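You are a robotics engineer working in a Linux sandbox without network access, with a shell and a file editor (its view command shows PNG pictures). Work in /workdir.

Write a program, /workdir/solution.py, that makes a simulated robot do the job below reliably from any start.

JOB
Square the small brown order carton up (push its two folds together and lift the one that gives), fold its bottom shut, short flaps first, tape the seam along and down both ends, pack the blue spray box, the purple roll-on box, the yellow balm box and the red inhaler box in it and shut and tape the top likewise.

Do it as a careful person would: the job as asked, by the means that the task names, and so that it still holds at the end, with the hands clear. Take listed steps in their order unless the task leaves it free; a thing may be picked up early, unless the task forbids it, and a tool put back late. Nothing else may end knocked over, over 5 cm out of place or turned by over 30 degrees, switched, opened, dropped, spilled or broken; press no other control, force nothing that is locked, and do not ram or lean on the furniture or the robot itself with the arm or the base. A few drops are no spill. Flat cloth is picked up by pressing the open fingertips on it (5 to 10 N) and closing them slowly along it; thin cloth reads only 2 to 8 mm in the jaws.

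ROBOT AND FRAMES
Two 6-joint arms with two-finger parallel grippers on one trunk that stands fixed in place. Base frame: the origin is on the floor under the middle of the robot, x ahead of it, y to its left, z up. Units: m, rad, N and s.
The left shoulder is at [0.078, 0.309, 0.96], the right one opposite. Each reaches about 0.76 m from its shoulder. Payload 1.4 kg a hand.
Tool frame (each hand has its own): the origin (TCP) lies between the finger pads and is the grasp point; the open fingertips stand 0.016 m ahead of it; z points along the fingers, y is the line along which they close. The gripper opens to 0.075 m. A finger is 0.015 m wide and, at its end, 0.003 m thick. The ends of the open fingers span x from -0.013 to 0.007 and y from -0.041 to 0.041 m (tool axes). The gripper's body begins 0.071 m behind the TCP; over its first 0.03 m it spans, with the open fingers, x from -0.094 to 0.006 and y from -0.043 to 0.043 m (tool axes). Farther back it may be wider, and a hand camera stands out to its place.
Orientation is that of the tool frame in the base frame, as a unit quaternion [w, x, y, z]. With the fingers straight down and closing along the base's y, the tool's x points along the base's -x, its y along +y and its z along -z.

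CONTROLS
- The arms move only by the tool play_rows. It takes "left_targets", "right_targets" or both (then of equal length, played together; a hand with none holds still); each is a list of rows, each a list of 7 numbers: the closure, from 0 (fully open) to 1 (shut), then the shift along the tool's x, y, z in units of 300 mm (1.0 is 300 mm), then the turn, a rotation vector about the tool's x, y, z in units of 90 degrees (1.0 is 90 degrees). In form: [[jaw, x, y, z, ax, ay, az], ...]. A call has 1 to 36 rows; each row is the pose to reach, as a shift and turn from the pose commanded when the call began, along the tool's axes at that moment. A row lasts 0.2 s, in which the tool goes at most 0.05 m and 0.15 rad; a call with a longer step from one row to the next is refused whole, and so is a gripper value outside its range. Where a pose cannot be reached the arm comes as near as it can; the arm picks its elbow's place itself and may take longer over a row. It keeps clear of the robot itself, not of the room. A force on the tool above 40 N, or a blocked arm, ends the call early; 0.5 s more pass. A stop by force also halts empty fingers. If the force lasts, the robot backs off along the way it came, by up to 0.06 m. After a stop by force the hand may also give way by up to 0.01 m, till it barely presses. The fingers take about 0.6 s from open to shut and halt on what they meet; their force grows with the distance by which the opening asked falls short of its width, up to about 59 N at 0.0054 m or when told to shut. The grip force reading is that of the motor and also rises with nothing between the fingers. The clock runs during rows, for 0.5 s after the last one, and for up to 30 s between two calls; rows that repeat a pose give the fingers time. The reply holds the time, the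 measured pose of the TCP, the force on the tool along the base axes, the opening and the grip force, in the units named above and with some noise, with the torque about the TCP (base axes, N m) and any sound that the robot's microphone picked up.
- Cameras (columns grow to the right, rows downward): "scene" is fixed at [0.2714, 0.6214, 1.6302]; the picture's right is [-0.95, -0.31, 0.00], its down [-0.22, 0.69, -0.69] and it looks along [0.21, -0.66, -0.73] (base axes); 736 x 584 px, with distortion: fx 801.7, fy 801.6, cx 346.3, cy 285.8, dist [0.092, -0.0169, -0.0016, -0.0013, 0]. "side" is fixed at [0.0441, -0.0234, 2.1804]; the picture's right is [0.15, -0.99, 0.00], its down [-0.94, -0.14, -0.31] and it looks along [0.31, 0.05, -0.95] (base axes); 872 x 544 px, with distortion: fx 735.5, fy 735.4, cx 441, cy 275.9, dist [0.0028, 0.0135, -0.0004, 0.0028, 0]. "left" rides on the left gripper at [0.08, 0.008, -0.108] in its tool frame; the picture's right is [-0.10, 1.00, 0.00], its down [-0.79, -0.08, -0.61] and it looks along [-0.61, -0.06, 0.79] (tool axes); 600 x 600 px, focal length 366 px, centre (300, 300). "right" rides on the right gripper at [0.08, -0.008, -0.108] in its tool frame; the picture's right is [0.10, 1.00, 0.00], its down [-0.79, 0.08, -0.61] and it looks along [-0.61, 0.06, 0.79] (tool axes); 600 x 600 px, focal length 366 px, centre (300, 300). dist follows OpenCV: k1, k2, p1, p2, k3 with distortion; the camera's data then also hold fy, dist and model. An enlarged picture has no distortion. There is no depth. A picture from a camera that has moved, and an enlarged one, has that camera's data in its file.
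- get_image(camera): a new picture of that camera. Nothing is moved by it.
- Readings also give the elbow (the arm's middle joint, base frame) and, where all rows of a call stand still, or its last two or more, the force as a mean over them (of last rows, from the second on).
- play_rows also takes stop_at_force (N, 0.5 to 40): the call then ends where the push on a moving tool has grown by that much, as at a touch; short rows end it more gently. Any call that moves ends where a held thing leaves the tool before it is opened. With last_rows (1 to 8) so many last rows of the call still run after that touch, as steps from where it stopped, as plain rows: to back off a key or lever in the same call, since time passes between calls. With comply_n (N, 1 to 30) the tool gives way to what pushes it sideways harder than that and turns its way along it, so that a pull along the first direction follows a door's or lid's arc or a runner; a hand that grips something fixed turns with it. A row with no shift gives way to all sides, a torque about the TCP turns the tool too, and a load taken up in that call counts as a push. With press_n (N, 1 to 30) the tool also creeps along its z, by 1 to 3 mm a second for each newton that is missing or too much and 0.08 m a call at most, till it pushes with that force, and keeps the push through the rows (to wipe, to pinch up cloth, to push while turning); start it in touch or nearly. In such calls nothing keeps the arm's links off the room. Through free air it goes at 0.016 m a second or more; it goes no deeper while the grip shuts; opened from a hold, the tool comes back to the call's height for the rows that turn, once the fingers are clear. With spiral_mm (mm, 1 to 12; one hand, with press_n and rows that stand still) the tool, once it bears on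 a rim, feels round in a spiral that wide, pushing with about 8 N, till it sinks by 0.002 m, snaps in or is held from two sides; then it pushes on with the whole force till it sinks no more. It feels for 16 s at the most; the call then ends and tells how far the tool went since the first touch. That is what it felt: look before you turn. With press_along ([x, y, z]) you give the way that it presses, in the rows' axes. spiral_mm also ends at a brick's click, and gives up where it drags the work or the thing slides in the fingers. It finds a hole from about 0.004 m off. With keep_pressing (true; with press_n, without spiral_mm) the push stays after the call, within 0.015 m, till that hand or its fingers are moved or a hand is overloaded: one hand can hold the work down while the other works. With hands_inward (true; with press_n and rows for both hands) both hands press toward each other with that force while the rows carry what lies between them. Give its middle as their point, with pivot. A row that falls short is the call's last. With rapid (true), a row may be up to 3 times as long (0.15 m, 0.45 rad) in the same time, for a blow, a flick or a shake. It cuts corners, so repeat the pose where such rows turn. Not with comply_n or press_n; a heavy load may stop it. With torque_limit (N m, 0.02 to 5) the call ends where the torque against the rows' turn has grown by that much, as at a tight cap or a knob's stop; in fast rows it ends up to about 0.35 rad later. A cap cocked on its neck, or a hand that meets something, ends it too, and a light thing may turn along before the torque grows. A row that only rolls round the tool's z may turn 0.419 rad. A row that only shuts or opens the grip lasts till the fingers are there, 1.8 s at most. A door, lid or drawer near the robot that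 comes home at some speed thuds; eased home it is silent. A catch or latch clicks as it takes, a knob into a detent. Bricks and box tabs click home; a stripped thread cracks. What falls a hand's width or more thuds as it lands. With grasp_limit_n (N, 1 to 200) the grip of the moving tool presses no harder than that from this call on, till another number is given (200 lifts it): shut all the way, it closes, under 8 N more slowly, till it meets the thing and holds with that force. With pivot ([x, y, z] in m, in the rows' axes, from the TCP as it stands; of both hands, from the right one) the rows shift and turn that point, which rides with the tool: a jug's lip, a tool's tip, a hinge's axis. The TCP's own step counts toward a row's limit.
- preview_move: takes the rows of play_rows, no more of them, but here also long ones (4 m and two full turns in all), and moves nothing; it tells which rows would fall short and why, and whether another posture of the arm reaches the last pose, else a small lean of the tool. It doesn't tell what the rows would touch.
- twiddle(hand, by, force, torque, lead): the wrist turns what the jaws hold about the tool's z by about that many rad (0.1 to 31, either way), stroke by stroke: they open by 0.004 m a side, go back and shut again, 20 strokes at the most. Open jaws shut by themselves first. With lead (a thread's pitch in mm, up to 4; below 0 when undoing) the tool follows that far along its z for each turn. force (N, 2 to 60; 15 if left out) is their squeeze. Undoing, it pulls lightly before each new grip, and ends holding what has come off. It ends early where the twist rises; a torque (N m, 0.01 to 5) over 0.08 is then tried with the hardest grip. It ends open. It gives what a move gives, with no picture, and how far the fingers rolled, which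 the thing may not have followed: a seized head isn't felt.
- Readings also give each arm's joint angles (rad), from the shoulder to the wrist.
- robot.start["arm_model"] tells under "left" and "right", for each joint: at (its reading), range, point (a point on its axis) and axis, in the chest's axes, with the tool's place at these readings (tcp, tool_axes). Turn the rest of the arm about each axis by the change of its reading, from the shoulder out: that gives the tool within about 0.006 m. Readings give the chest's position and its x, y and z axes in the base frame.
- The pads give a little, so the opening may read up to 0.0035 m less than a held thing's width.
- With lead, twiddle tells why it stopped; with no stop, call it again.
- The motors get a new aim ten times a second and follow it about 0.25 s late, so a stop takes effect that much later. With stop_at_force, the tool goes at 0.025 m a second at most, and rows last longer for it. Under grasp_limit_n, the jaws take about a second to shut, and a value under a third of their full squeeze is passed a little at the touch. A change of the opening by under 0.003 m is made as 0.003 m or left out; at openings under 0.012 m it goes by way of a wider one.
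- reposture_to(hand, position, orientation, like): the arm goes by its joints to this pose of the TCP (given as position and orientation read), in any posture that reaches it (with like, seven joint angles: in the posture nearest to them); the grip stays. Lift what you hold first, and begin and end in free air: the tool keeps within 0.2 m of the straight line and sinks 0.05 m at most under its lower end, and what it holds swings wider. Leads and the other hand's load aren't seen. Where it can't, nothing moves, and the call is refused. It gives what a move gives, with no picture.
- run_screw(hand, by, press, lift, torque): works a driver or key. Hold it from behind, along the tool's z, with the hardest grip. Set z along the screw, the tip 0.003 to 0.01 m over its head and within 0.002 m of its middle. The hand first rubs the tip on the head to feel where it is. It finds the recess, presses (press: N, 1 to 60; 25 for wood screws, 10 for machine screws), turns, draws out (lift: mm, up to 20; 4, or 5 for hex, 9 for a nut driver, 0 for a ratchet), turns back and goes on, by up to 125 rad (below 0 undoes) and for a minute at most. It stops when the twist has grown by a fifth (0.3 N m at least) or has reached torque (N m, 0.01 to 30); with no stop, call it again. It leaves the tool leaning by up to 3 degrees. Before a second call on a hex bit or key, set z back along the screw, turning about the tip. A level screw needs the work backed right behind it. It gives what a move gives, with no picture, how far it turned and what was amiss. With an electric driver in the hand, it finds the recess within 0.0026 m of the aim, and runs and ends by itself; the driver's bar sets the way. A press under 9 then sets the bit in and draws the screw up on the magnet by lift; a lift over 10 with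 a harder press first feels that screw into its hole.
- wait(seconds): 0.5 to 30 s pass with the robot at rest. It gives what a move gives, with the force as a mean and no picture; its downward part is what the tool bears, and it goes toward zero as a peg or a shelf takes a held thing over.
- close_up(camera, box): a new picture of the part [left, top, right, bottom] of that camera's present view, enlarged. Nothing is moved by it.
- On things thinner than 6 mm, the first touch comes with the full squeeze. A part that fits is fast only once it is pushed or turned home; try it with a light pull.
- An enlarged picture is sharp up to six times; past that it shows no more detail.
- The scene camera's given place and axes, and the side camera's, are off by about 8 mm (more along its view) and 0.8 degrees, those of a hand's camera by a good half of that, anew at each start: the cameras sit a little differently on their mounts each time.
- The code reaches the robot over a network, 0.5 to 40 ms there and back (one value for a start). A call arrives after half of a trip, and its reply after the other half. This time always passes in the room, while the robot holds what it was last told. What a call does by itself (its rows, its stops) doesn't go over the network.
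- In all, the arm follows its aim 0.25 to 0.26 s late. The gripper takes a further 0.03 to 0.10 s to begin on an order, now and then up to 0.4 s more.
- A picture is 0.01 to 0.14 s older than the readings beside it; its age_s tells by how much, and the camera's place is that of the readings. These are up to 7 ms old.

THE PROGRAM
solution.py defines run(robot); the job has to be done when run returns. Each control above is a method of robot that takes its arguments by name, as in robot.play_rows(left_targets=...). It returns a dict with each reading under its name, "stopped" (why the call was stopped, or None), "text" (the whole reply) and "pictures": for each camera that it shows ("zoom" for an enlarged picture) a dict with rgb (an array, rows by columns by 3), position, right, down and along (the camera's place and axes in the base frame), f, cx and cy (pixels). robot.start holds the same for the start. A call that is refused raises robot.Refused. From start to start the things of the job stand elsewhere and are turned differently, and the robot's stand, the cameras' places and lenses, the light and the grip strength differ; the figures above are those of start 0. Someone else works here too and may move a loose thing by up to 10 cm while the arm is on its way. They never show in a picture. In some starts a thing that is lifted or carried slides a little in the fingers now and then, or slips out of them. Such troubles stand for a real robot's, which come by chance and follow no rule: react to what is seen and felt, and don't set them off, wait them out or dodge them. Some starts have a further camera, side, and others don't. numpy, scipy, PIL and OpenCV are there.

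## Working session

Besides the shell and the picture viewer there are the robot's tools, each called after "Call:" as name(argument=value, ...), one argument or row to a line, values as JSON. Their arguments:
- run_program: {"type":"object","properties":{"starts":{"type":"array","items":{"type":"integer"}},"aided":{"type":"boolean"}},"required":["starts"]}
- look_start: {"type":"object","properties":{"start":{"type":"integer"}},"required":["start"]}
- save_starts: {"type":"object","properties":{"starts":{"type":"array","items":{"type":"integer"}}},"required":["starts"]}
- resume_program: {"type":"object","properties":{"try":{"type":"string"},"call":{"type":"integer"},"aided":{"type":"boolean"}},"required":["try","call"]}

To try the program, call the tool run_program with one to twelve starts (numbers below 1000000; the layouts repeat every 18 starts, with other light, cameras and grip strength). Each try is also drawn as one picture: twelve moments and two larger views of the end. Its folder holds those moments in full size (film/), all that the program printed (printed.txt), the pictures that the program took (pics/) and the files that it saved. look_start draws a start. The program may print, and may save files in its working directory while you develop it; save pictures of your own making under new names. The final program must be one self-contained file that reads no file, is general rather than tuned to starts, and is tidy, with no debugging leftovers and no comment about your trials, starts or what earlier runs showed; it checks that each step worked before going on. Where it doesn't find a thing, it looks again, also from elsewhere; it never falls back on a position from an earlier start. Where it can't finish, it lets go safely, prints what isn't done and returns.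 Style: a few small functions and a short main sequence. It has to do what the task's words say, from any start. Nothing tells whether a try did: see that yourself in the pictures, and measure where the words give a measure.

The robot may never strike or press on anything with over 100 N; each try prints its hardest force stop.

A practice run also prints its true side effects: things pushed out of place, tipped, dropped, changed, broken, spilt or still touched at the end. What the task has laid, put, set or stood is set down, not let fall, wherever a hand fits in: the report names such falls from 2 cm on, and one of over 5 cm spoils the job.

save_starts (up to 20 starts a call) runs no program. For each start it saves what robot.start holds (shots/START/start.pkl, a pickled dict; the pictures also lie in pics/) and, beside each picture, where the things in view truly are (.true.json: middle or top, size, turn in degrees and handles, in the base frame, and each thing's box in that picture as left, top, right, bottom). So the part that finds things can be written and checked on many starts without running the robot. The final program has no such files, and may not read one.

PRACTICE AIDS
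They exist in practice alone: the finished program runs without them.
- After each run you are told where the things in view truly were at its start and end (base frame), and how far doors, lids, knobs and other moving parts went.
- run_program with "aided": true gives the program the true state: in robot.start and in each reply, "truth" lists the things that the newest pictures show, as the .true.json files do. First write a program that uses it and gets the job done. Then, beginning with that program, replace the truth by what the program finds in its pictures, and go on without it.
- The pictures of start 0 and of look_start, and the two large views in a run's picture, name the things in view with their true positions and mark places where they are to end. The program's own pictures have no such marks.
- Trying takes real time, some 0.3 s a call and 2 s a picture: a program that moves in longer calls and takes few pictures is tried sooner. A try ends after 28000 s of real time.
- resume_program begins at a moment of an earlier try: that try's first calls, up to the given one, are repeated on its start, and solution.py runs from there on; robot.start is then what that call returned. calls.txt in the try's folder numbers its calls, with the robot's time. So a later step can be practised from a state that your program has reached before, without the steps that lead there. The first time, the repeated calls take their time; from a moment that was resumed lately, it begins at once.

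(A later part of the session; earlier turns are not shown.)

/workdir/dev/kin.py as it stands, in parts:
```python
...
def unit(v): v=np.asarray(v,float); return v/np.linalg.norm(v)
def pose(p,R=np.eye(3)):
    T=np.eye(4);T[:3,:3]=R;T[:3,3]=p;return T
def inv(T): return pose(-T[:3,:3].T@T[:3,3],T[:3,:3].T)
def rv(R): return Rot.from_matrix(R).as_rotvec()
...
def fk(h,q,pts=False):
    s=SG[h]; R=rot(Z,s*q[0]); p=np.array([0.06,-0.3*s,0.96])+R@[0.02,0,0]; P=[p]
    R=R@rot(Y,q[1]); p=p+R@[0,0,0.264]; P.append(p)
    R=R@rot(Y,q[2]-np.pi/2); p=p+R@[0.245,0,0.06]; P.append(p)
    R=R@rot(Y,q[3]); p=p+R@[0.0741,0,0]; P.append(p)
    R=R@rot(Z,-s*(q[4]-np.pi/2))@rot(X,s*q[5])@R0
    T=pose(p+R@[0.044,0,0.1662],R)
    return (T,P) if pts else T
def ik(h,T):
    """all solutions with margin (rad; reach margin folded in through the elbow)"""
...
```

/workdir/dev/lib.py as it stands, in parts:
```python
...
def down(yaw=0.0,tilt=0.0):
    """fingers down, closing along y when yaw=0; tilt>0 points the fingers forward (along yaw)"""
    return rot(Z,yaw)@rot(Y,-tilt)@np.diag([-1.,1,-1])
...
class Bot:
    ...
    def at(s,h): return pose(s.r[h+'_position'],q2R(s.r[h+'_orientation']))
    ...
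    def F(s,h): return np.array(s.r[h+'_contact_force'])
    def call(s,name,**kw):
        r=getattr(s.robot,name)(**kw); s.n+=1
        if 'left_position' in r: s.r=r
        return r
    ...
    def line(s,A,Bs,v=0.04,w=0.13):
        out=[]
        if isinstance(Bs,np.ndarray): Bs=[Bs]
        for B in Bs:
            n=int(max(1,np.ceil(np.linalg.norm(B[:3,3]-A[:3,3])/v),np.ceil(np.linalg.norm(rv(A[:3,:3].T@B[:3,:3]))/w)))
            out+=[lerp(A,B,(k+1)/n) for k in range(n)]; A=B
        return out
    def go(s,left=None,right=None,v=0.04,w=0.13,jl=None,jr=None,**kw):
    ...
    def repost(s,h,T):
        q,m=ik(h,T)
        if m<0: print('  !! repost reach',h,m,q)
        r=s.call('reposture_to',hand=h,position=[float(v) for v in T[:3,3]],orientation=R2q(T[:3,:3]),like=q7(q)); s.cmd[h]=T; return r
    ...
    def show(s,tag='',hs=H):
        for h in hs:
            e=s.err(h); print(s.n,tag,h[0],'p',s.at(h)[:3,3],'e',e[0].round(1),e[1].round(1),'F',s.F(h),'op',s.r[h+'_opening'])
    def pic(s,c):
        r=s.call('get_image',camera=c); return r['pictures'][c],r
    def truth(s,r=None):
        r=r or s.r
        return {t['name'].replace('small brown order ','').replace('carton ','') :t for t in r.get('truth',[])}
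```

View /workdir/v/a.png

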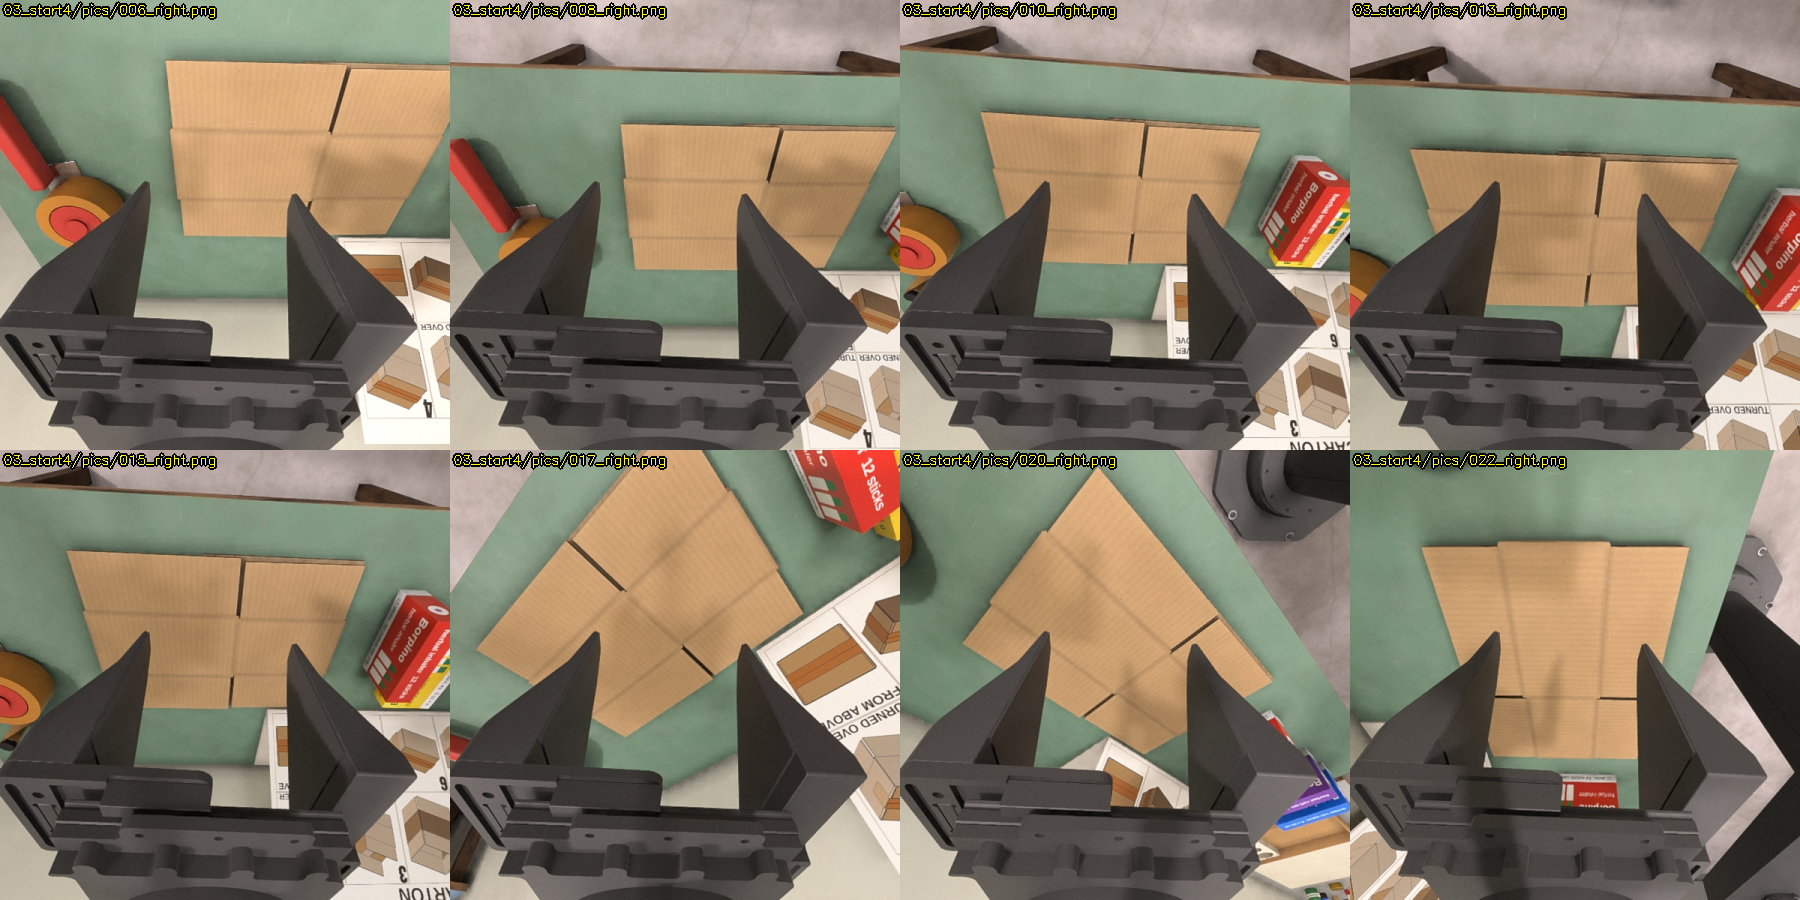

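```bash
cd /workdir; grep -v "^{'stopped" runs/003_start4/printed.txt | sed -n 5,8p | cut -c1-600; grep -n "allow a turn" runs/003_start4/printed.txt | head -2 | cut -c1-200; cat > dev/vis.py <<'EOF'
import numpy as np, cv2
from kin import *
from scipy.optimize import least_squares
from scipy.ndimage import map_coordinates
def campose(pic): return pose(pic['position'],Rot.from_matrix(np.column_stack([pic['right'],pic['down'],pic['along']])).as_matrix())
def project(pic,P,T=None):
    T=campose(pic) if T is None else T
    c=(np.asarray(P,float)-T[:3,3])@T[:3,:3]; u=c[...,:2]/c[...,2:]
    if 'dist' in pic:
        k1,k2,p1,p2,k3=pic['dist']; x,y=u[...,0],u[...,1]; r=x*x+y*y; g=1+k1*r+k2*r*r+k3*r**3
        u=np.stack([x*g+2*p1*x*y+p2*(r+2*x*x),y*g+p1*(r+2*y*y)+2*p2*x*y],-1)
    return u*[pic['f'],pic.get('fy',pic['f'])]+[pic['cx']-0.5,pic['cy']-0.5]
def rays(pic,uv,T=None):
    T=campose(pic) if T is None else T
    uv=np.asarray(uv,float).reshape(-1,1,2)
    K=np.array([[pic['f'],0,pic['cx']-0.5],[0,pic.get('fy',pic['f']),pic['cy']-0.5],[0,0,1]])
    u=cv2.undistortPoints(uv,K,np.asarray(pic.get('dist',np.zeros(5)),float)).reshape(-1,2)
    return np.c_[u,np.ones(len(u))]@T[:3,:3].T
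def onplane(pic,uv,z,T=None):
    T=campose(pic) if T is None else T
    d=rays(pic,uv,T); return T[:3,3]+d*((z-T[2,3])/d[:,2])[:,None]
def nudge(T,x): return pose(T[:3,3]+x[:3],Rot.from_rotvec(x[3:6]).as_matrix()@T[:3,:3])
EOF
cat > dev/cal1.py <<'EOF'
from lib import *; from vis import *
import sys
D=pickle.load(open('/workdir/runs/003_start4/D.pkl','rb'))
pic=D[7][0]
im=pic['rgb']
cv2.imwrite('/workdir/v/a.png',np.hstack([cv2.resize(im[100:450,60:500,::-1],None,fx=2,fy=2,interpolation=cv2.INTER_CUBIC),cv2.resize(D[3][0]['rgb'][150:500,60:500,::-1],None,fx=2,fy=2,interpolation=cv2.INTER_CUBIC)]))
for d in D[:3]: print(inv(d[2])@campose(d[0]))
EOF
cd dev; python3 cal1.py
```

```text
right hand would fall short: row 1 (row 1: joint 4 at its end (1 is at the shoulder); short by 0.818 m and 0.0 rad; no clear posture reaches the last pose from here)
t: 0.8
left_position: [0.255, 0.4714, 1.0271]
left_orientation: [-0.001, -0.008, 1.0, 0.005]
26:right joints allow a turn about the tool's z of: [1.396, -2.967]
28:chest axes: [[1.0, 0.0, 0.0], [0.0, 1.0, 0.0], [0.0, 0.0, 1.0]] dict_keys(['stopped', 'text', 't', 'left_position', 'left_orientation', 'left_contact_force', 'left_mean force', 'left_ft_torque', 'l
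[[ 0.0964 -0.7872 -0.6091  0.0796]
 [ 0.9953  0.0766  0.0585 -0.0076]
 [ 0.0006 -0.6119  0.7909 -0.1089]
 [ 0.      0.      0.      1.    ]]
[[ 0.0972 -0.7864 -0.61    0.0801]
 [ 0.9953  0.0774  0.0588 -0.0074]
 [ 0.0009 -0.6128  0.7902 -0.1089]
 [ 0.      0.      0.      1.    ]]
[[ 0.0959 -0.7878 -0.6084  0.0796]
 [ 0.9954  0.0761  0.0584 -0.0073]
 [ 0.0002 -0.6112  0.7915 -0.1085]
 [ 0.      0.      0.      1.    ]]
```

View /workdir/v/a.png

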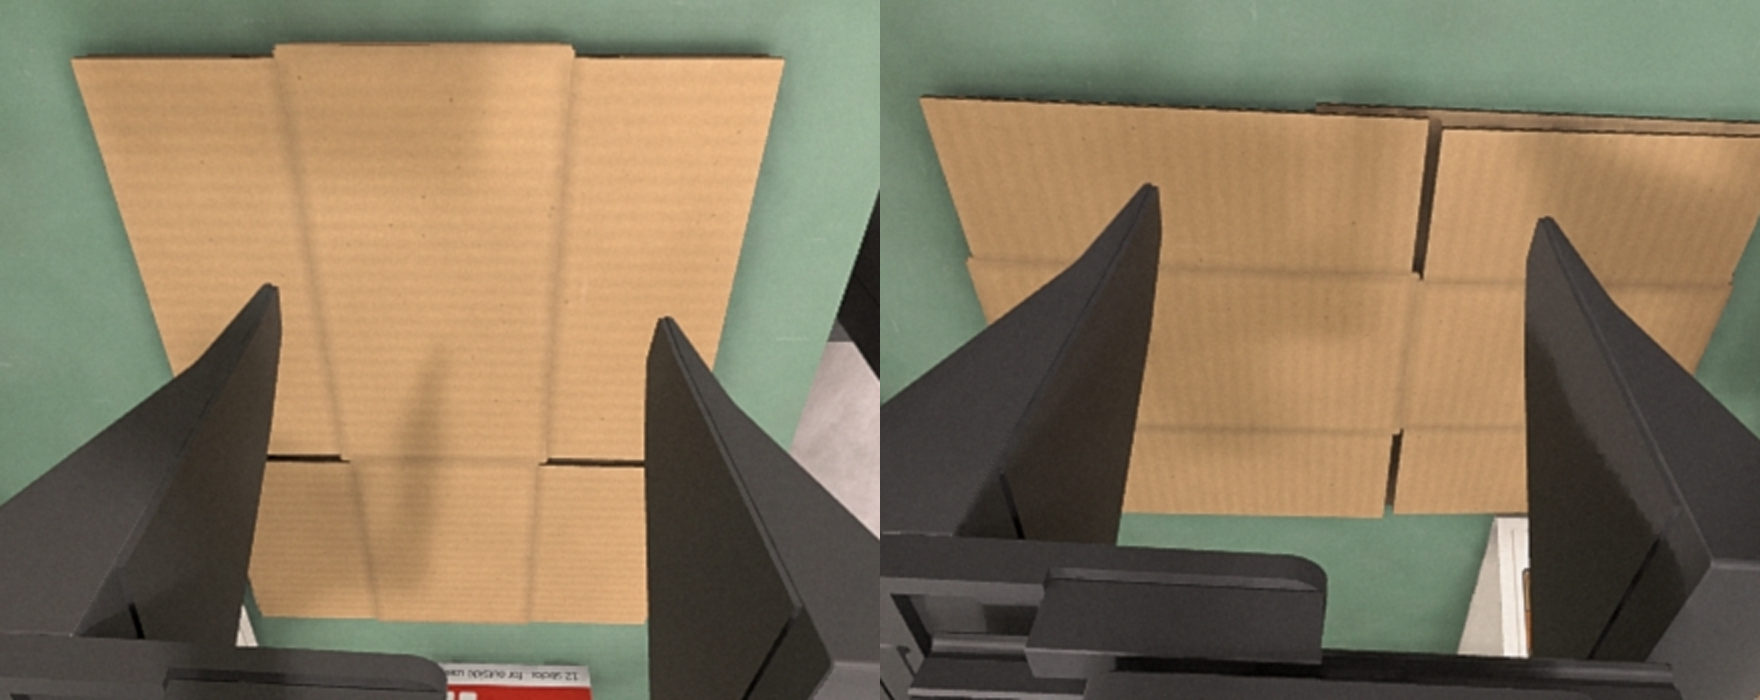

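```bash
cd /workdir; cat > dev/cal1.py <<'EOF'
from lib import *; from vis import *
import sys
D=pickle.load(open('/workdir/runs/003_start4/D.pkl','rb'))
def segs(g=0.004,F=0.129,f=0.125):
    # local: u along -y from left fold, w along +x
    zt=lambda u: 0.7473+min(u,0.15)/0.15*0.0052
    pts=[(0,-.049),(g,-.049),(g,-f),(.15-g,-f),(.15-g,-.049),(.15+g,-.053),(.15+g,-F),(.35-g,-F),(.35-g,-.053),(.35,-.053)]
    pts=pts+[(u,-w) for u,w in pts[::-1]]
    P=np.array([[0.51+w,-0.015-u,zt(u)] for u,w in pts])
    return [(P[i],P[(i+1)%len(P)]) for i in range(len(P)) if np.linalg.norm(P[i]-P[(i+1)%len(P)])>0.03]
def fit(pic,T,S,ranges=(25,12,6,3,3)):
    im=cv2.GaussianBlur(pic['rgb'].astype(np.float32),(0,0),0.8); b=im[...,0]-im[...,1]*0.8
    dark=cv2.dilate((cv2.blur(im.max(2),(7,7))<85).astype(np.uint8),np.ones((7,7)))
    for rg in ranges:
        P=[];N=[];U=[]
        for a,c in S:
            t=np.linspace(0.06,0.94,int(np.linalg.norm(c-a)/0.004))[:,None]; p=a+(c-a)*t; u=project(pic,p,T); d=unit(u[-1]-u[0]); n=np.array([d[1],-d[0]])
            inside=project(pic,p.mean(0)+np.cross(Z,unit(c-a))*0.003,T)-project(pic,p.mean(0),T)
            if n@inside<0: n=-n
            s=np.arange(-rg,rg+.1,.25); g=u[:,None]+s[None,:,None]*n
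            v=map_coordinates(b,[g[...,1],g[...,0]],order=1,cval=np.nan); dv=np.gradient(v,axis=1); dk=map_coordinates(dark,[g[...,1],g[...,0]],order=0).max(1)
            ok=~np.isnan(dv).any(1)&(dk==0); dv=np.nan_to_num(dv); k=dv.argmax(1); ok&=dv.max(1)>1.5
            P+=list(p[ok]);N+=[n]*ok.sum();U+=list((u+s[k][:,None]*n)[ok])
        P,N,U=map(np.array,(P,N,U))
        r=least_squares(lambda x:((project(pic,P,nudge(T,x))-U)*N).sum(1),np.zeros(6),loss='cauchy',f_scale=rg/5)
        T=nudge(T,r.x)
    return T,r.fun
ims=[]
for pic,q,At,cmd,tr in D[:8]:
    T0=campose(pic); T,res=fit(pic,T0,segs())
    tool=T@inv(T0)@At
    print('q',q.round(2),'tcp err',((tool[:3,3]-At[:3,3])*1000).round(1),'rot base',np.degrees(rv(T[:3,:3]@T0[:3,:3].T)).round(1),'rot tool',np.degrees(rv(At[:3,:3].T@tool[:3,:3])).round(1),'cam',((T[:3,3]-T0[:3,3])*1000).round(1),len(res),np.median(abs(res)).round(2))
    im=pic['rgb'][...,::-1].copy()
    for a,c in segs():
        for TT,col in ((T0,(0,0,255)),(T,(255,0,0))): cv2.line(im,*[tuple(int(round(k)) for k in project(pic,p,TT)) for p in (a,c)],col,1)
    ims.append(im[:430])
cv2.imwrite('/workdir/v/a.png',np.vstack([np.hstack(ims[:3]),np.hstack(ims[5:8])]))
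EOF
cd dev; python3 cal1.py
```

```text
q [-0.    0.42  1.31  1.39  1.58  0.01] tcp err [2.4 3.9 2.2] rot base [ 0.7 -2.5 -3.4] rot tool [-0.6 -2.5  3.4] cam [-2.5  7.6 -1.6] 294 0.25
q [-0.    0.24  1.56  1.36  1.58  0.01] tcp err [ 3.1 -2.  -7. ] rot base [ 2.2 -2.6 -4. ] rot tool [-2.3 -2.6  3.9] cam [ -2.2  -0.5 -10.8] 278 0.55
q [0.29 0.27 1.52 1.35 1.57 0.26] tcp err [ 0.5  2.5 -0.1] rot base [ 1.8 -2.5 -2.7] rot tool [-1.7 -2.6  2.7] cam [-4.7  3.1 -4. ] 302 0.25
q [0.29 0.32 1.75 1.1  1.57 0.28] tcp err [11.3  0.5  2.7] rot base [ 1.6 -0.4 -2.4] rot tool [-1.6 -0.4  2.4] cam [10.1  0.7  1.9] 216 0.44
q [0.29 0.31 1.5  1.31 1.57 0.28] tcp err [ 3.4  3.7 -1.7] rot base [ 1.9 -2.9 -2.9] rot tool [-1.8 -2.9  3. ] cam [-2.4  4.6 -6.2] 305 0.25
q [0.38 0.75 0.89 1.47 1.57 1.14] tcp err [ 3.5 -0.8  1.9] rot base [ 1.5 -2.5 -3. ] rot tool [-2.8 -0.8  3. ] cam [ 1.5 -0.2  0.3] 271 0.25
q [ 0.09  0.5   1.35  1.32  1.58 -0.67] tcp err [-2.9  5.9  0.2] rot base [ 0.8 -2.1 -3.5] rot tool [ 0.8 -2.2  3.5] cam [-10.6   7.5  -2.6] 313 0.25
q [-0.01  0.66  1.17  1.32  1.58 -1.54] tcp err [-5.8  3.8  2.5] rot base [ 0.7 -2.  -3.5] rot tool [ 2.  -0.8  3.5] cam [-14.5   2.4   1.6] 226 0.28
```

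View /workdir/v/a.png

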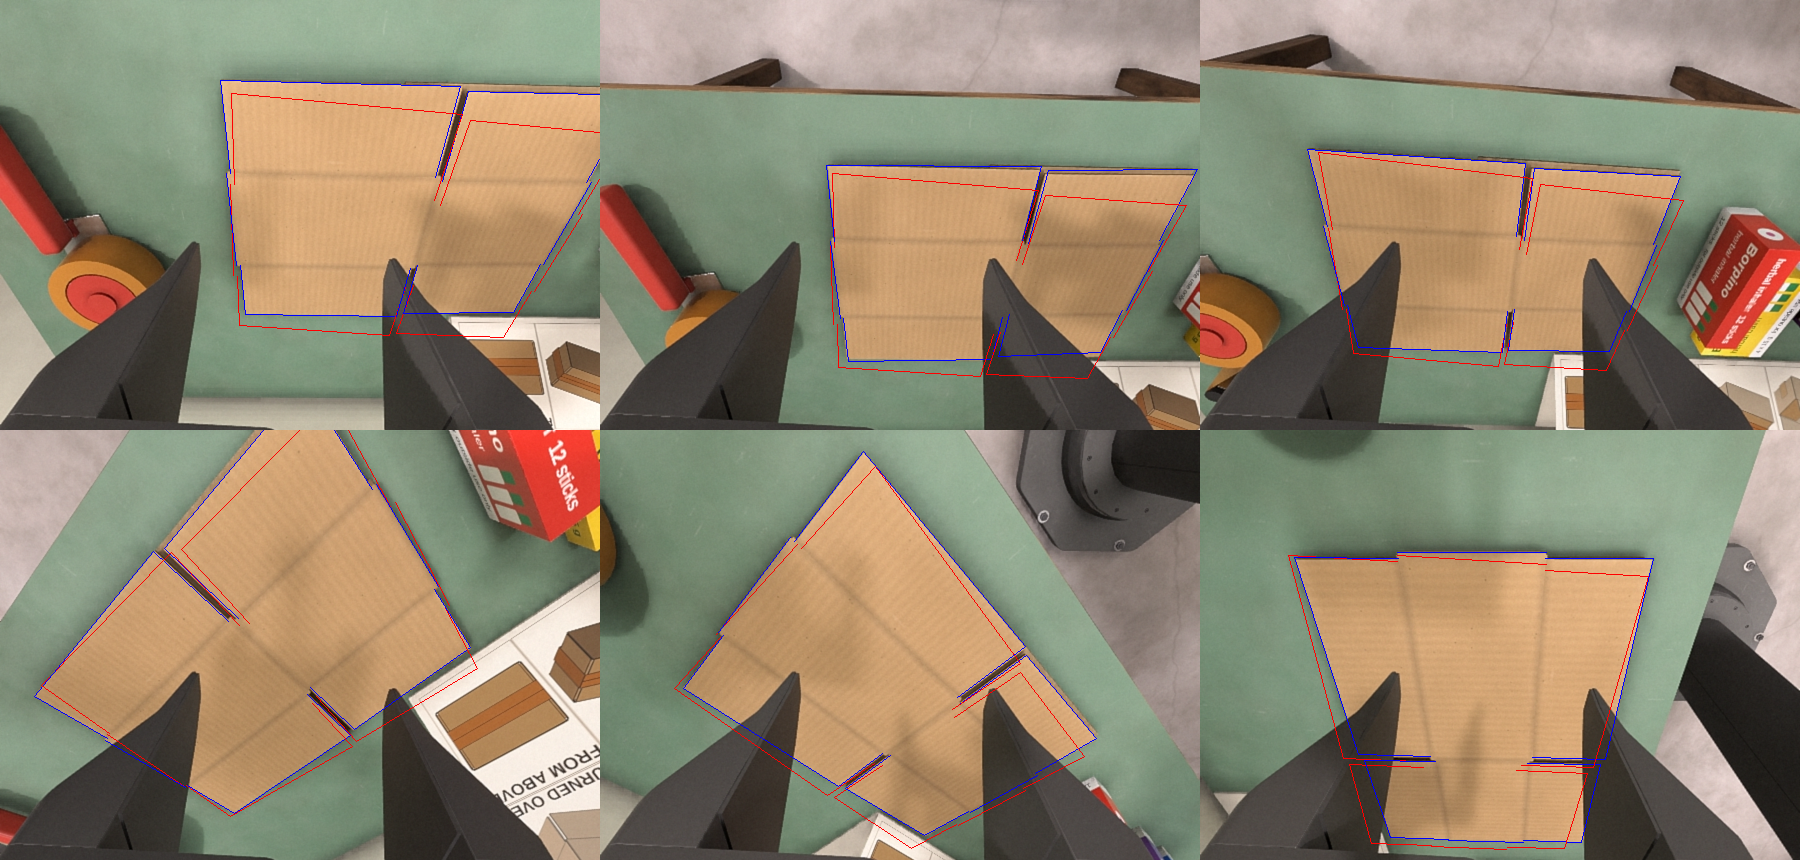

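```bash
cd /workdir; cat > solution.py <<'EOF'
import sys; sys.path.insert(0,'/workdir/dev')
from lib import *
def run(robot):
    b=Bot(robot); rng=np.random.default_rng(0)
    b.repost('right',pose([0.35,-0.3,0.95],down(0,0.0))); b.repost('left',pose([0.35,0.3,0.95],down(0,0.0)))
    D=[]
    q0={h:ik(h,b.cmd[h])[0] for h in H}; qs=dict(q0)
    for i in range(50):
        amp=[0.12,0.12,0.04,0.02,0.12][i%5]
        tg={}
        for h in H:
            qs[h]=(q0[h] if amp>0.1 else qs[h])+rng.uniform(-amp,amp,6); tg[h]=fk(h,qs[h])
        b.go(left=tg['left'],right=tg['right'],v=0.04 if i<25 else 0.01,w=0.13 if i<25 else 0.03)
        D.append({h:(qs[h].copy(),b.q(h),b.F(h),b.r[h+'_ft_torque']) for h in H})
        if i%10==9:
            b.call('wait',seconds=2.0); print({h:(b.q(h)-D[-1][h][1]) for h in H})
    pickle.dump(D,open('D.pkl','wb'))
EOF
```

```text
(no output)
```

Call:
run_program(
  starts=[4,22],
)

```text
start 4: the program ran to its end; ended at 84 s after 57 calls; force stops 0; side effects: none; picture: runs/004_start4/film.png
truly, at the start (base frame, m): small brown order carton middle [0.51, -0.115, 0.742], turned -90.0 degrees; blue spray box middle [0.475, 0.265, 0.781], turned 0.0 degrees; small brown order carton inside top [0.463, -0.115, 0.818], turned -90.0 degrees; purple roll-on box middle [0.479, 0.197, 0.781], turned 0.0 degrees; yellow balm box middle [0.541, 0.129, 0.757], turned 0.0 degrees; red inhaler box middle [0.479, 0.061, 0.781], turned 0.0 degrees; small brown order carton left bottom flap middle [0.423, -0.09, 0.748], turned to 0.0 degrees (shut 90.0, open 0.0); small brown order carton front bottom flap middle [0.419, -0.115, 0.742], turned to 0.0 degrees (shut 90.0, open 0.0); small brown order carton back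 bottom flap middle [0.419, -0.265, 0.751], turned to 0.0 degrees (shut 90.0, open 0.0); small brown order carton left wall middle [0.51, -0.09, 0.748], turned to 2.0 degrees (shut 90.0, open 0.0); small brown order carton back wall middle [0.51, -0.265, 0.751], turned to 178.0 degrees (shut 90.0, open 0.0); small brown order carton left top flap middle [0.597, -0.09, 0.748], turned to 0.0 degrees (shut 90.0, open 0.0); small brown order carton front top flap middle [0.601, -0.115, 0.742], turned to 0.0 degrees (shut 90.0, open 0.0)
truly, at the end (base frame, m): small brown order carton middle [0.51, -0.115, 0.742], turned -90.0 degrees; blue spray box middle [0.475, 0.265, 0.781], turned 0.0 degrees; small brown order carton inside top [0.463, -0.115, 0.818], turned -90.0 degrees; purple roll-on box middle [0.479, 0.197, 0.781], turned 0.0 degrees; yellow balm box middle [0.541, 0.129, 0.757], turned 0.0 degrees; red inhaler box middle [0.479, 0.061, 0.781], turned 0.0 degrees; small brown order carton back bottom flap middle [0.419, -0.265, 0.751], turned to 0.0 degrees (shut 90.0, open 0.0); small brown order carton back wall middle [0.51, -0.265, 0.751], turned to 178.0 degrees (shut 90.0, open 0.0); small brown order carton front bottom flap middle [0.419, -0.115, 0.742], turned to 0.0 degrees (shut 90.0, open 0.0); small brown order carton left bottom flap middle [0.423, -0.09, 0.748], turned to 0.0 degrees (shut 90.0, open 0.0); small brown order carton back top flap middle [0.601, -0.265, 0.751], turned to 0.0 degrees (shut 90.0, open 0.0); small brown order carton left wall middle [0.51, -0.09, 0.748], turned to 2.0 degrees (shut 90.0, open 0.0); red tape gun middle [0.549, -0.521, 0.769], turned 10.0 degrees; small brown order carton front top flap middle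 [0.601, -0.115, 0.742], turned to 0.0 degrees (shut 90.0, open 0.0); small brown order carton left top flap middle [0.597, -0.09, 0.748], turned to 0.0 degrees (shut 90.0, open 0.0); brown gift tray middle [0.6, 0.5, 0.755], turned -90.0 degrees
truly, parts that move: small brown order carton left bottom flap turns from 90 (shut) to 0 (open) degrees: 0 at the start, 0 to 0 on the way, 0 at the end; small brown order carton front bottom flap turns from 90 (shut) to 0 (open) degrees: 0 at the start, 0 to 0 on the way, 0 at the end; small brown order carton back bottom flap turns from 90 (shut) to 0 (open) degrees: 0 at the start, 0 to 0 on the way, 0 at the end; small brown order carton left wall turns from 90 (shut) to 0 (open) degrees: 2 at the start, 2 to 2 on the way, 2 at the end; small brown order carton back wall turns from 90 (shut) to 0 (open) degrees: 178 at the start, 178 to 178 on the way, 178 at the end; small brown order carton left top flap turns from 90 (shut) to 0 (open) degrees: 0 at the start, 0 to 0 on the way, 0 at the end; small brown order carton front top flap turns from 90 (shut) to 0 (open) degrees: 0 at the start, 0 to 0 on the way, 0 at the end; small brown order carton back top flap turns from 90 (shut) to 0 (open) degrees: 0 at the start, 0 to 0 on the way, 0 at the end
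{'left': array([ 0.   ,  0.   ,  0.   , -0.003,  0.   , -0.012]), 'right': array([-0.002,  0.   ,  0.   , -0.001,  0.   , -0.008])}
{'left': array([ 0.   ,  0.   , -0.002,  0.   ,  0.   ,  0.   ]), 'right': array([-0.002,  0.   , -0.002,  0.006, -0.003,  0.008])}
{'left': array([-0.002,  0.   ,  0.   ,  0.   ,  0.   ,  0.002]), 'right': array([0.   , 0.   , 0.002, 0.   , 0.   , 0.   ])}
{'left': array([-0.001,  0.   , -0.003, -0.003,  0.   ,  0.   ]), 'right': array([-0.001,  0.   ,  0.   ,  0.   ,  0.   ,  0.   ])}
{'left': array([-0.002,  0.001,  0.002,  0.   ,  0.   ,  0.003]), 'right': array([ 0.   , -0.002,  0.001, -0.005,  0.005,  0.002])}

start 22: the program ran to its end; ended at 85 s after 57 calls; force stops 0; side effects: none; picture: runs/004_start22/film.png
truly, at the start (base frame, m): small brown order carton middle [0.51, -0.115, 0.742], turned -90.0 degrees; blue spray box middle [0.475, 0.265, 0.781], turned 0.0 degrees; small brown order carton inside top [0.463, -0.115, 0.818], turned -90.0 degrees; purple roll-on box middle [0.479, 0.197, 0.781], turned 0.0 degrees; yellow balm box middle [0.541, 0.129, 0.757], turned 0.0 degrees; red inhaler box middle [0.479, 0.061, 0.781], turned 0.0 degrees; small brown order carton left bottom flap middle [0.423, -0.09, 0.748], turned to 0.0 degrees (shut 90.0, open 0.0); small brown order carton front bottom flap middle [0.419, -0.115, 0.742], turned to 0.0 degrees (shut 90.0, open 0.0); small brown order carton back bottom flap middle [0.419, -0.265, 0.751], turned to 0.0 degrees (shut 90.0, open 0.0); small brown order carton left wall middle [0.51, -0.09, 0.748], turned to 2.0 degrees (shut 90.0, open 0.0); small brown order carton right bottom flap middle [0.423, -0.29, 0.744], turned to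 -0.0 degrees (shut 90.0, open 0.0); small brown order carton back wall middle [0.51, -0.265, 0.751], turned to 178.0 degrees (shut 90.0, open 0.0); small brown order carton right wall middle [0.51, -0.29, 0.744], turned to 2.0 degrees (shut 90.0, open 0.0); small brown order carton left top flap middle [0.597, -0.09, 0.748], turned to 0.0 degrees (shut 90.0, open 0.0); small brown order carton front top flap middle [0.601, -0.115, 0.742], turned to 0.0 degrees (shut 90.0, open 0.0); brown gift tray middle [0.6, 0.5, 0.755], turned -90.0 degrees
truly, at the end (base frame, m): small brown order carton middle [0.51, -0.115, 0.742], turned -90.0 degrees; blue spray box middle [0.475, 0.265, 0.781], turned 0.0 degrees; small brown order carton inside top [0.463, -0.115, 0.818], turned -90.0 degrees; purple roll-on box middle [0.479, 0.197, 0.781], turned 0.0 degrees; yellow balm box middle [0.541, 0.129, 0.757], turned 0.0 degrees; red inhaler box middle [0.479, 0.061, 0.781], turned 0.0 degrees; small brown order carton back bottom flap middle [0.419, -0.265, 0.751], turned to 0.0 degrees (shut 90.0, open 0.0); small brown order carton right bottom flap middle [0.423, -0.29, 0.744], turned to -0.0 degrees (shut 90.0, open 0.0); small brown order carton back wall middle [0.51, -0.265, 0.751], turned to 178.0 degrees (shut 90.0, open 0.0); small brown order carton right wall middle [0.51, -0.29, 0.744], turned to 2.0 degrees (shut 90.0, open 0.0); small brown order carton front bottom flap middle [0.419, -0.115, 0.742], turned to 0.0 degrees (shut 90.0, open 0.0); small brown order carton left bottom flap middle [0.423, -0.09, 0.748], turned to 0.0 degrees (shut 90.0, open 0.0); small brown order carton right top flap middle [0.598, -0.29, 0.744], turned to -0.0 degrees (shut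 90.0, open 0.0); small brown order carton back top flap middle [0.601, -0.265, 0.751], turned to 0.0 degrees (shut 90.0, open 0.0); small brown order carton left wall middle [0.51, -0.09, 0.748], turned to 2.0 degrees (shut 90.0, open 0.0); red tape gun middle [0.549, -0.521, 0.769], turned 10.0 degrees
truly, parts that move: small brown order carton left bottom flap turns from 90 (shut) to 0 (open) degrees: 0 at the start, 0 to 0 on the way, 0 at the end; small brown order carton front bottom flap turns from 90 (shut) to 0 (open) degrees: 0 at the start, 0 to 0 on the way, 0 at the end; small brown order carton back bottom flap turns from 90 (shut) to 0 (open) degrees: 0 at the start, 0 to 0 on the way, 0 at the end; small brown order carton left wall turns from 90 (shut) to 0 (open) degrees: 2 at the start, 2 to 2 on the way, 2 at the end; small brown order carton right bottom flap turns from 90 (shut) to 0 (open) degrees: -0 at the start, -0 to -0 on the way, -0 at the end; small brown order carton back wall turns from 90 (shut) to 0 (open) degrees: 178 at the start, 178 to 178 on the way, 178 at the end; small brown order carton right wall turns from 90 (shut) to 0 (open) degrees: 2 at the start, 2 to 2 on the way, 2 at the end; small brown order carton left top flap turns from 90 (shut) to 0 (open) degrees: 0 at the start, 0 to 0 on the way, 0 at the end
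{'left': array([ 0.   , -0.002,  0.   , -0.012,  0.002, -0.021]), 'right': array([ 0.001,  0.   ,  0.001, -0.003,  0.001, -0.007])}
{'left': array([ 0.002,  0.   , -0.002,  0.   ,  0.   ,  0.   ]), 'right': array([-0.002,  0.   ,  0.   ,  0.007, -0.002,  0.012])}
{'left': array([-0.002,  0.   ,  0.002,  0.   , -0.002,  0.   ]), 'right': array([-0.002, -0.001,  0.   ,  0.   ,  0.   ,  0.   ])}
{'left': array([-0.001,  0.   ,  0.   , -0.003,  0.   ,  0.   ]), 'right': array([0., 0., 0., 0., 0., 0.])}
{'left': array([-0.002,  0.001,  0.002,  0.002,  0.   ,  0.006]), 'right': array([ 0.002, -0.004,  0.002, -0.003,  0.005,  0.006])}
```

```bash
cd /workdir/dev; cat > /tmp/a.py <<'EOF'
import sys; sys.path.insert(0,'/workdir/dev')
from lib import *
try:
    import matplotlib; print('mpl')
except Exception as e: print(e)
for run in ['004_start4','004_start22']:
    D=pickle.load(open(f'/workdir/runs/{run}/D.pkl','rb'))
    for h in H:
        qc=np.array([d[h][0] for d in D]); qm=np.array([d[h][1] for d in D]); e=(qm-qc)[1:]; dq=qc[1:]-qm[:-1]
        print(run,h)
        for sl in (slice(0,24),slice(24,49)):
          o=[]
          for j in range(6):
            p=dq[sl,j]>0.05; n=dq[sl,j]<-0.05; E=e[sl,j]*1000
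            o.append('%5.1f±%3.1f/%5.1f±%3.1f'%(E[p].mean(),E[p].std(),E[n].mean(),E[n].std()))
          print('  ',' | '.join(o))
    j=2;k=np.argsort(dq[:,j]); print(np.c_[dq[k,j],e[k,j]].T.round(3))
    j=5;k=np.argsort(dq[:,j]); print(np.c_[dq[k,j],e[k,j]].T.round(3))
EOF
python3 /tmp/a.py 2>&1 | grep -v Warn
```

```text
No module named 'matplotlib'
004_start4 left
    -3.3±2.6/  5.9±2.7 | -14.7±5.8/ 20.6±4.1 |  -8.3±6.2/ 20.8±4.0 | -22.3±1.9/ 21.0±3.7 | -17.9±4.0/ 22.3±4.0 | -21.7±1.4/ 22.6±6.3
    -5.6±1.6/  7.2±1.4 | -19.6±0.6/ 24.1±3.9 | -14.9±3.1/ 23.0±2.7 | -15.1±3.1/ 15.1±2.1 | -12.1±0.0/ 16.7±2.0 | -16.8±2.0/ 17.1±5.2
004_start4 right
    -1.3±6.1/  6.3±3.0 | -17.8±4.0/ 19.0±5.0 | -17.3±2.9/ 17.3±4.7 | -10.9±3.2/ 16.3±2.0 | -18.0±4.4/ 20.0±8.2 | -19.6±4.2/ 19.3±3.9
    -5.7±1.5/  7.1±1.9 | -21.6±2.6/ 24.4±1.5 | -13.4±2.5/ 24.7±1.1 | -13.1±2.5/ 12.0±1.6 | -17.1±3.8/ 12.9±2.0 | -11.7±1.2/ 14.3±1.1
[[-0.207 -0.173 -0.151 -0.148 -0.144 -0.102 -0.092 -0.068 -0.05  -0.049 -0.049 -0.035 -0.029 -0.023 -0.022 -0.02  -0.02  -0.018 -0.015 -0.015 -0.014 -0.012 -0.009 -0.007 -0.007 -0.006 -0.002 -0.
   0.     0.     0.003  0.015  0.016  0.023  0.029  0.029  0.035  0.045  0.046  0.058  0.069  0.073  0.091  0.094  0.109  0.116  0.148  0.155  0.195]
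 [ 0.024  0.012  0.025  0.015  0.026  0.021  0.024  0.014  0.024  0.028  0.021  0.014  0.026  0.02   0.02   0.018  0.013  0.018  0.015  0.014  0.014  0.01   0.007  0.004  0.007  0.008  0.002  0.
  -0.    -0.    -0.003 -0.012 -0.011 -0.016 -0.011 -0.017 -0.014 -0.008 -0.013 -0.013 -0.02  -0.017 -0.014 -0.019 -0.02  -0.015 -0.014 -0.01  -0.012]]
[[-0.212 -0.14  -0.127 -0.094 -0.089 -0.088 -0.087 -0.083 -0.078 -0.074 -0.049 -0.046 -0.039 -0.031 -0.029 -0.028 -0.027 -0.025 -0.013 -0.009 -0.008 -0.004 -0.     0.003  0.003  0.006  0.009  0.015
   0.016  0.016  0.017  0.018  0.021  0.021  0.023  0.025  0.027  0.029  0.045  0.047  0.057  0.072  0.099  0.102  0.104  0.128  0.143  0.189  0.197]
 [ 0.018  0.025  0.022  0.019  0.014  0.015  0.015  0.013  0.012  0.014  0.014  0.013  0.014  0.01   0.015  0.014  0.015  0.013  0.012  0.003  0.015  0.004  0.002 -0.001 -0.001 -0.006 -0.006 -0.015
  -0.014 -0.011 -0.007 -0.014 -0.012 -0.009 -0.016 -0.011 -0.011 -0.014 -0.01  -0.014 -0.011 -0.013 -0.015 -0.011 -0.015 -0.025 -0.018 -0.026 -0.019]]
004_start22 left
    -8.7±2.7/  2.1±4.5 | -11.4±4.5/ 22.5±4.1 | -10.7±3.3/ 17.6±2.9 | -24.8±4.7/ 21.4±1.9 | -20.7±7.1/ 22.9±1.8 | -25.2±4.2/ 19.3±10.5
    -8.8±1.5/  6.2±1.8 | -17.3±2.7/ 25.1±2.5 | -13.7±5.1/ 20.5±2.5 | -16.5±0.8/ 16.8±4.7 | -17.1±0.0/ 14.2±0.5 | -18.8±3.0/ 17.3±1.0
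004_start22 right
    -3.6±4.1/  6.5±4.0 | -20.2±4.5/ 19.7±6.5 | -10.3±6.9/ 10.0±4.6 | -16.7±6.3/ 18.6±5.7 | -15.7±2.7/ 25.7±7.9 | -20.9±5.6/ 17.1±2.7
    -6.4±2.2/  7.1±3.2 | -19.9±3.3/ 23.3±3.4 | -13.2±6.3/ 22.7±5.8 | -14.1±3.7/ 13.2±1.2 | -15.1±3.6/ 11.5±2.5 | -13.0±1.6/ 13.5±3.9
[[-0.209 -0.175 -0.158 -0.151 -0.148 -0.11  -0.097 -0.072 -0.044 -0.042 -0.041 -0.039 -0.037 -0.033 -0.025 -0.02  -0.015 -0.014 -0.014 -0.014 -0.011 -0.011 -0.01  -0.01  -0.007 -0.005 -0.005 -0.003
  -0.003 -0.     0.     0.012  0.022  0.025  0.029  0.032  0.032  0.036  0.054  0.055  0.067  0.075  0.086  0.087  0.114  0.122  0.15   0.157  0.2  ]
 [ 0.02   0.017  0.027  0.029  0.01   0.004  0.015  0.009  0.018  0.026  0.028  0.021  0.022  0.015  0.025  0.013  0.014  0.014  0.014  0.016  0.009  0.011  0.012  0.01   0.007  0.005  0.003  0.001
   0.003  0.    -0.    -0.008 -0.013 -0.008 -0.013 -0.013 -0.016 -0.011 -0.017 -0.022 -0.018 -0.015 -0.009  0.002 -0.015 -0.013 -0.014 -0.003 -0.007]]
[[-0.209 -0.138 -0.134 -0.094 -0.094 -0.092 -0.088 -0.074 -0.074 -0.073 -0.046 -0.043 -0.041 -0.031 -0.029 -0.027 -0.027 -0.024 -0.01  -0.006 -0.004 -0.003 -0.002 -0.001  0.003  0.004  0.004  0.012
   0.013  0.014  0.018  0.023  0.023  0.023  0.025  0.025  0.029  0.031  0.043  0.049  0.057  0.074  0.099  0.1    0.106  0.132  0.14   0.19   0.196]
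 [ 0.018  0.019  0.021  0.012  0.021  0.015  0.009  0.012  0.012  0.013  0.015  0.01   0.016  0.013  0.012  0.011  0.016  0.014  0.01   0.013  0.004  0.     0.002  0.001 -0.008 -0.004  0.006 -0.005
  -0.011 -0.009 -0.011 -0.018 -0.014 -0.011 -0.011 -0.008 -0.013 -0.017 -0.01  -0.016 -0.013 -0.011 -0.025 -0.015 -0.01  -0.023 -0.019 -0.028 -0.021]]
```

```bash
cd /workdir/dev; cat >> kin.py <<'EOF'
def jac(h,q):
    T=fk(h,q); J=np.zeros((6,6))
    for j in range(6):
        d=np.zeros(6); d[j]=1e-5; U=fk(h,q+d); J[:,j]=np.r_[U[:3,3]-T[:3,3],rv(U[:3,:3]@T[:3,:3].T)]/1e-5
    return J
EOF
cat > /tmp/a.py <<'EOF'
import sys; sys.path.insert(0,'/workdir/dev')
from lib import *
for run in ['004_start4','004_start22']:
    D=pickle.load(open(f'/workdir/runs/{run}/D.pkl','rb'))
    for h in H:
        e=np.array([d[h][1]-d[h][0] for d in D]); tau=np.array([jac(h,d[h][1]).T@np.r_[d[h][2],d[h][3]] for d in D])
        print(run,h,[ (np.polyfit(e[:,j],tau[:,j],1).round(1).tolist(), np.corrcoef(e[:,j],tau[:,j])[0,1].round(2).item()) for j in range(6)])
EOF
python3 /tmp/a.py 2>&1 | grep -v Warn
```

```text
004_start4 left [([29.3, -0.0], 0.76), ([-3.1, 0.1], -0.1), ([77.0, -0.3], 0.84), ([-2.0, -0.3], -0.03), ([4.3, 0.0], 0.39), ([4.2, -0.0], 0.82)]
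004_start4 right [([29.5, -0.1], 0.73), ([4.1, 0.1], 0.13), ([73.6, -0.0], 0.88), ([-17.3, 0.1], -0.23), ([1.3, 0.0], 0.11), ([4.6, -0.0], 0.76)]
004_start22 left [([26.8, -0.0], 0.75), ([-0.7, 0.1], -0.02), ([85.7, -0.3], 0.88), ([-2.6, -0.2], -0.04), ([4.0, 0.0], 0.39), ([3.7, -0.0], 0.8)]
004_start22 right [([25.3, -0.0], 0.71), ([4.1, 0.1], 0.13), ([79.8, -0.1], 0.87), ([-16.6, -0.0], -0.27), ([0.1, 0.0], 0.01), ([3.8, 0.0], 0.69)]
```

```bash
cd /workdir; python3 - <<'EOF'
import pickle
for s in range(18):
    st=pickle.load(open(f'shots/{s}/start.pkl','rb'))
    print(s,[(c,st['pictures'][c]['position'].round(2).tolist(),st['pictures'][c]['f'],st['pictures'][c]['rgb'].shape[:2]) for c in ('scene','side')])
EOF
cat >> dev/lib.py <<'EOF'
from vis import *
def zoom(b,cam,P,half=0.12,name=None):
    pic=b.robot.start['pictures'][cam] if not hasattr(b,'cams') else b.cams[cam]
    u=project(pic,P); h,w=pic['rgb'].shape[:2]; r=half*pic['f']/np.linalg.norm(pic['position']-P)
    r=min(r,h/2-1); rx=min(r*w/h,w/2-1); cx=np.clip(u[0],rx,w-rx); cy=np.clip(u[1],r,h-r)
    res=b.call('close_up',camera=cam,box=[int(cx-rx),int(cy-r),int(cx+rx),int(cy+r)]); z=res['pictures']['zoom']
    if name: save(name,z)
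    b.last=res
    return z
def save(name,pic):
    cv2.imwrite(f'my_{name}.png',pic['rgb'][...,::-1]); pickle.dump(pic,open(f'my_{name}.pkl','wb'))
EOF
cat > solution.py <<'EOF'
import sys; sys.path.insert(0,'/workdir/dev')
from lib import *
def run(robot):
    b=Bot(robot)
    P=np.array([0.35,-0.25,0.86])
    d=P-robot.start['pictures']['side']['position']; az=np.arctan2(d[1],d[0]); print(az)
    k=0
    for yaw,j in [(az-np.pi/2,0),(az-np.pi/2,1),(az,1),(az,0)]:
        b.repost('right',pose(P,down(yaw))); b.go(jr=j)
        z=zoom(b,'side',P+[0,0,0.11],0.16,f'g{k}'); pickle.dump(b.at('right'),open(f'T{k}.pkl','wb')); k+=1
    b.repost('right',pose([0.3,-0.42,0.85],down(0))); b.go(jr=1)
    for z in [0.77,0.76,0.755,0.75,0.745,0.74,0.735,0.73,0.72,0.71,0.70]:
        b.go(right=pose([0.3,-0.42,z],down(0)),v=0.01); b.show(z,['right']); print('      ',(b.q('right')-ik('right',b.cmd['right'])[0]), b.r['right_ft_torque'])
    b.go(right=pose([0.3,-0.42,0.9],down(0)))
    G=np.array([0.46,-0.52,0.769])
    for k,(p,yaw,tilt) in enumerate([([0.42,-0.48,0.9],0,-0.3),([0.46,-0.48,0.86],-0.6,-0.3),([0.5,-0.50,0.86],-1.57,-0.3),([0.52,-0.52,0.84],-1.57,0.1),([0.33,-0.54,0.86],-1.57,-0.2),([0.40,-0.58,0.86],0,-0.2)]):
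        b.repost('right',pose(p,down(yaw,tilt))); b.go(jr=0); pic,r=b.pic('right'); save(f'h{k}',pic)
    print(b.truth(r).get('red tape gun'))
EOF
```

```text
0 [('scene', [0.27, 0.62, 1.63], 801.7, (584, 736)), ('side', [0.04, -0.02, 2.18], 735.5, (544, 872))]
1 [('scene', [-0.22, -1.14, 2.06], 801.7, (584, 736)), ('side', [0.0, -0.03, 2.17], 735.5, (544, 872))]
2 [('scene', [0.47, -0.61, 1.63], 639.8, (584, 736)), ('side', [-0.03, -0.39, 2.05], 735.5, (544, 872))]
3 [('scene', [0.55, -0.6, 1.6], 604.5, (584, 736)), ('side', [0.07, -0.88, 1.11], 733.6, (544, 872))]
4 [('scene', [0.13, 0.55, 1.67], 609.6, (584, 736)), ('side', [0.2, -0.13, 1.83], 735.5, (544, 872))]
5 [('scene', [0.51, -0.65, 1.53], 684.5, (584, 736)), ('side', [-0.05, -0.67, 1.95], 735.5, (544, 872))]
6 [('scene', [-0.09, -0.88, 1.69], 801.7, (584, 736)), ('side', [0.59, 0.06, 1.84], 735.5, (544, 872))]
7 [('scene', [0.1, 0.5, 1.71], 668.9, (584, 736)), ('side', [0.47, 0.32, 2.2], 735.5, (544, 872))]
8 [('scene', [0.32, 0.59, 1.63], 801.7, (584, 736)), ('side', [0.13, 0.32, 2.15], 735.5, (544, 872))]
9 [('scene', [-0.67, -1.47, 2.32], 801.7, (584, 736)), ('side', [0.63, 0.14, 1.82], 657.0, (544, 872))]
10 [('scene', [0.03, 0.53, 1.64], 639.9, (584, 736)), ('side', [0.58, 0.2, 1.85], 685.5, (544, 872))]
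11 [('scene', [-0.04, 0.44, 1.68], 704.1, (584, 736)), ('side', [0.58, 0.36, 2.15], 735.5, (544, 872))]
12 [('scene', [0.61, -0.75, 1.52], 691.8, (584, 736)), ('side', [0.14, 0.15, 1.85], 735.5, (544, 872))]
13 [('scene', [0.14, -0.74, 1.59], 733.2, (584, 736)), ('side', [0.53, -0.09, 1.9], 625.8, (544, 872))]
14 [('scene', [0.56, -0.91, 1.83], 801.7, (584, 736)), ('side', [0.14, -0.03, 1.85], 735.5, (544, 872))]
15 [('scene', [0.64, -1.07, 1.59], 801.7, (584, 736)), ('side', [-0.61, 1.61, 2.04], 735.5, (544, 872))]
16 [('scene', [-0.51, -1.52, 2.25], 801.7, (584, 736)), ('side', [0.05, -0.0, 1.81], 711.7, (544, 872))]
17 [('scene', [0.15, -0.66, 1.52], 801.7, (584, 736)), ('side', [0.47, -0.02, 2.14], 735.5, (544, 872))]
```

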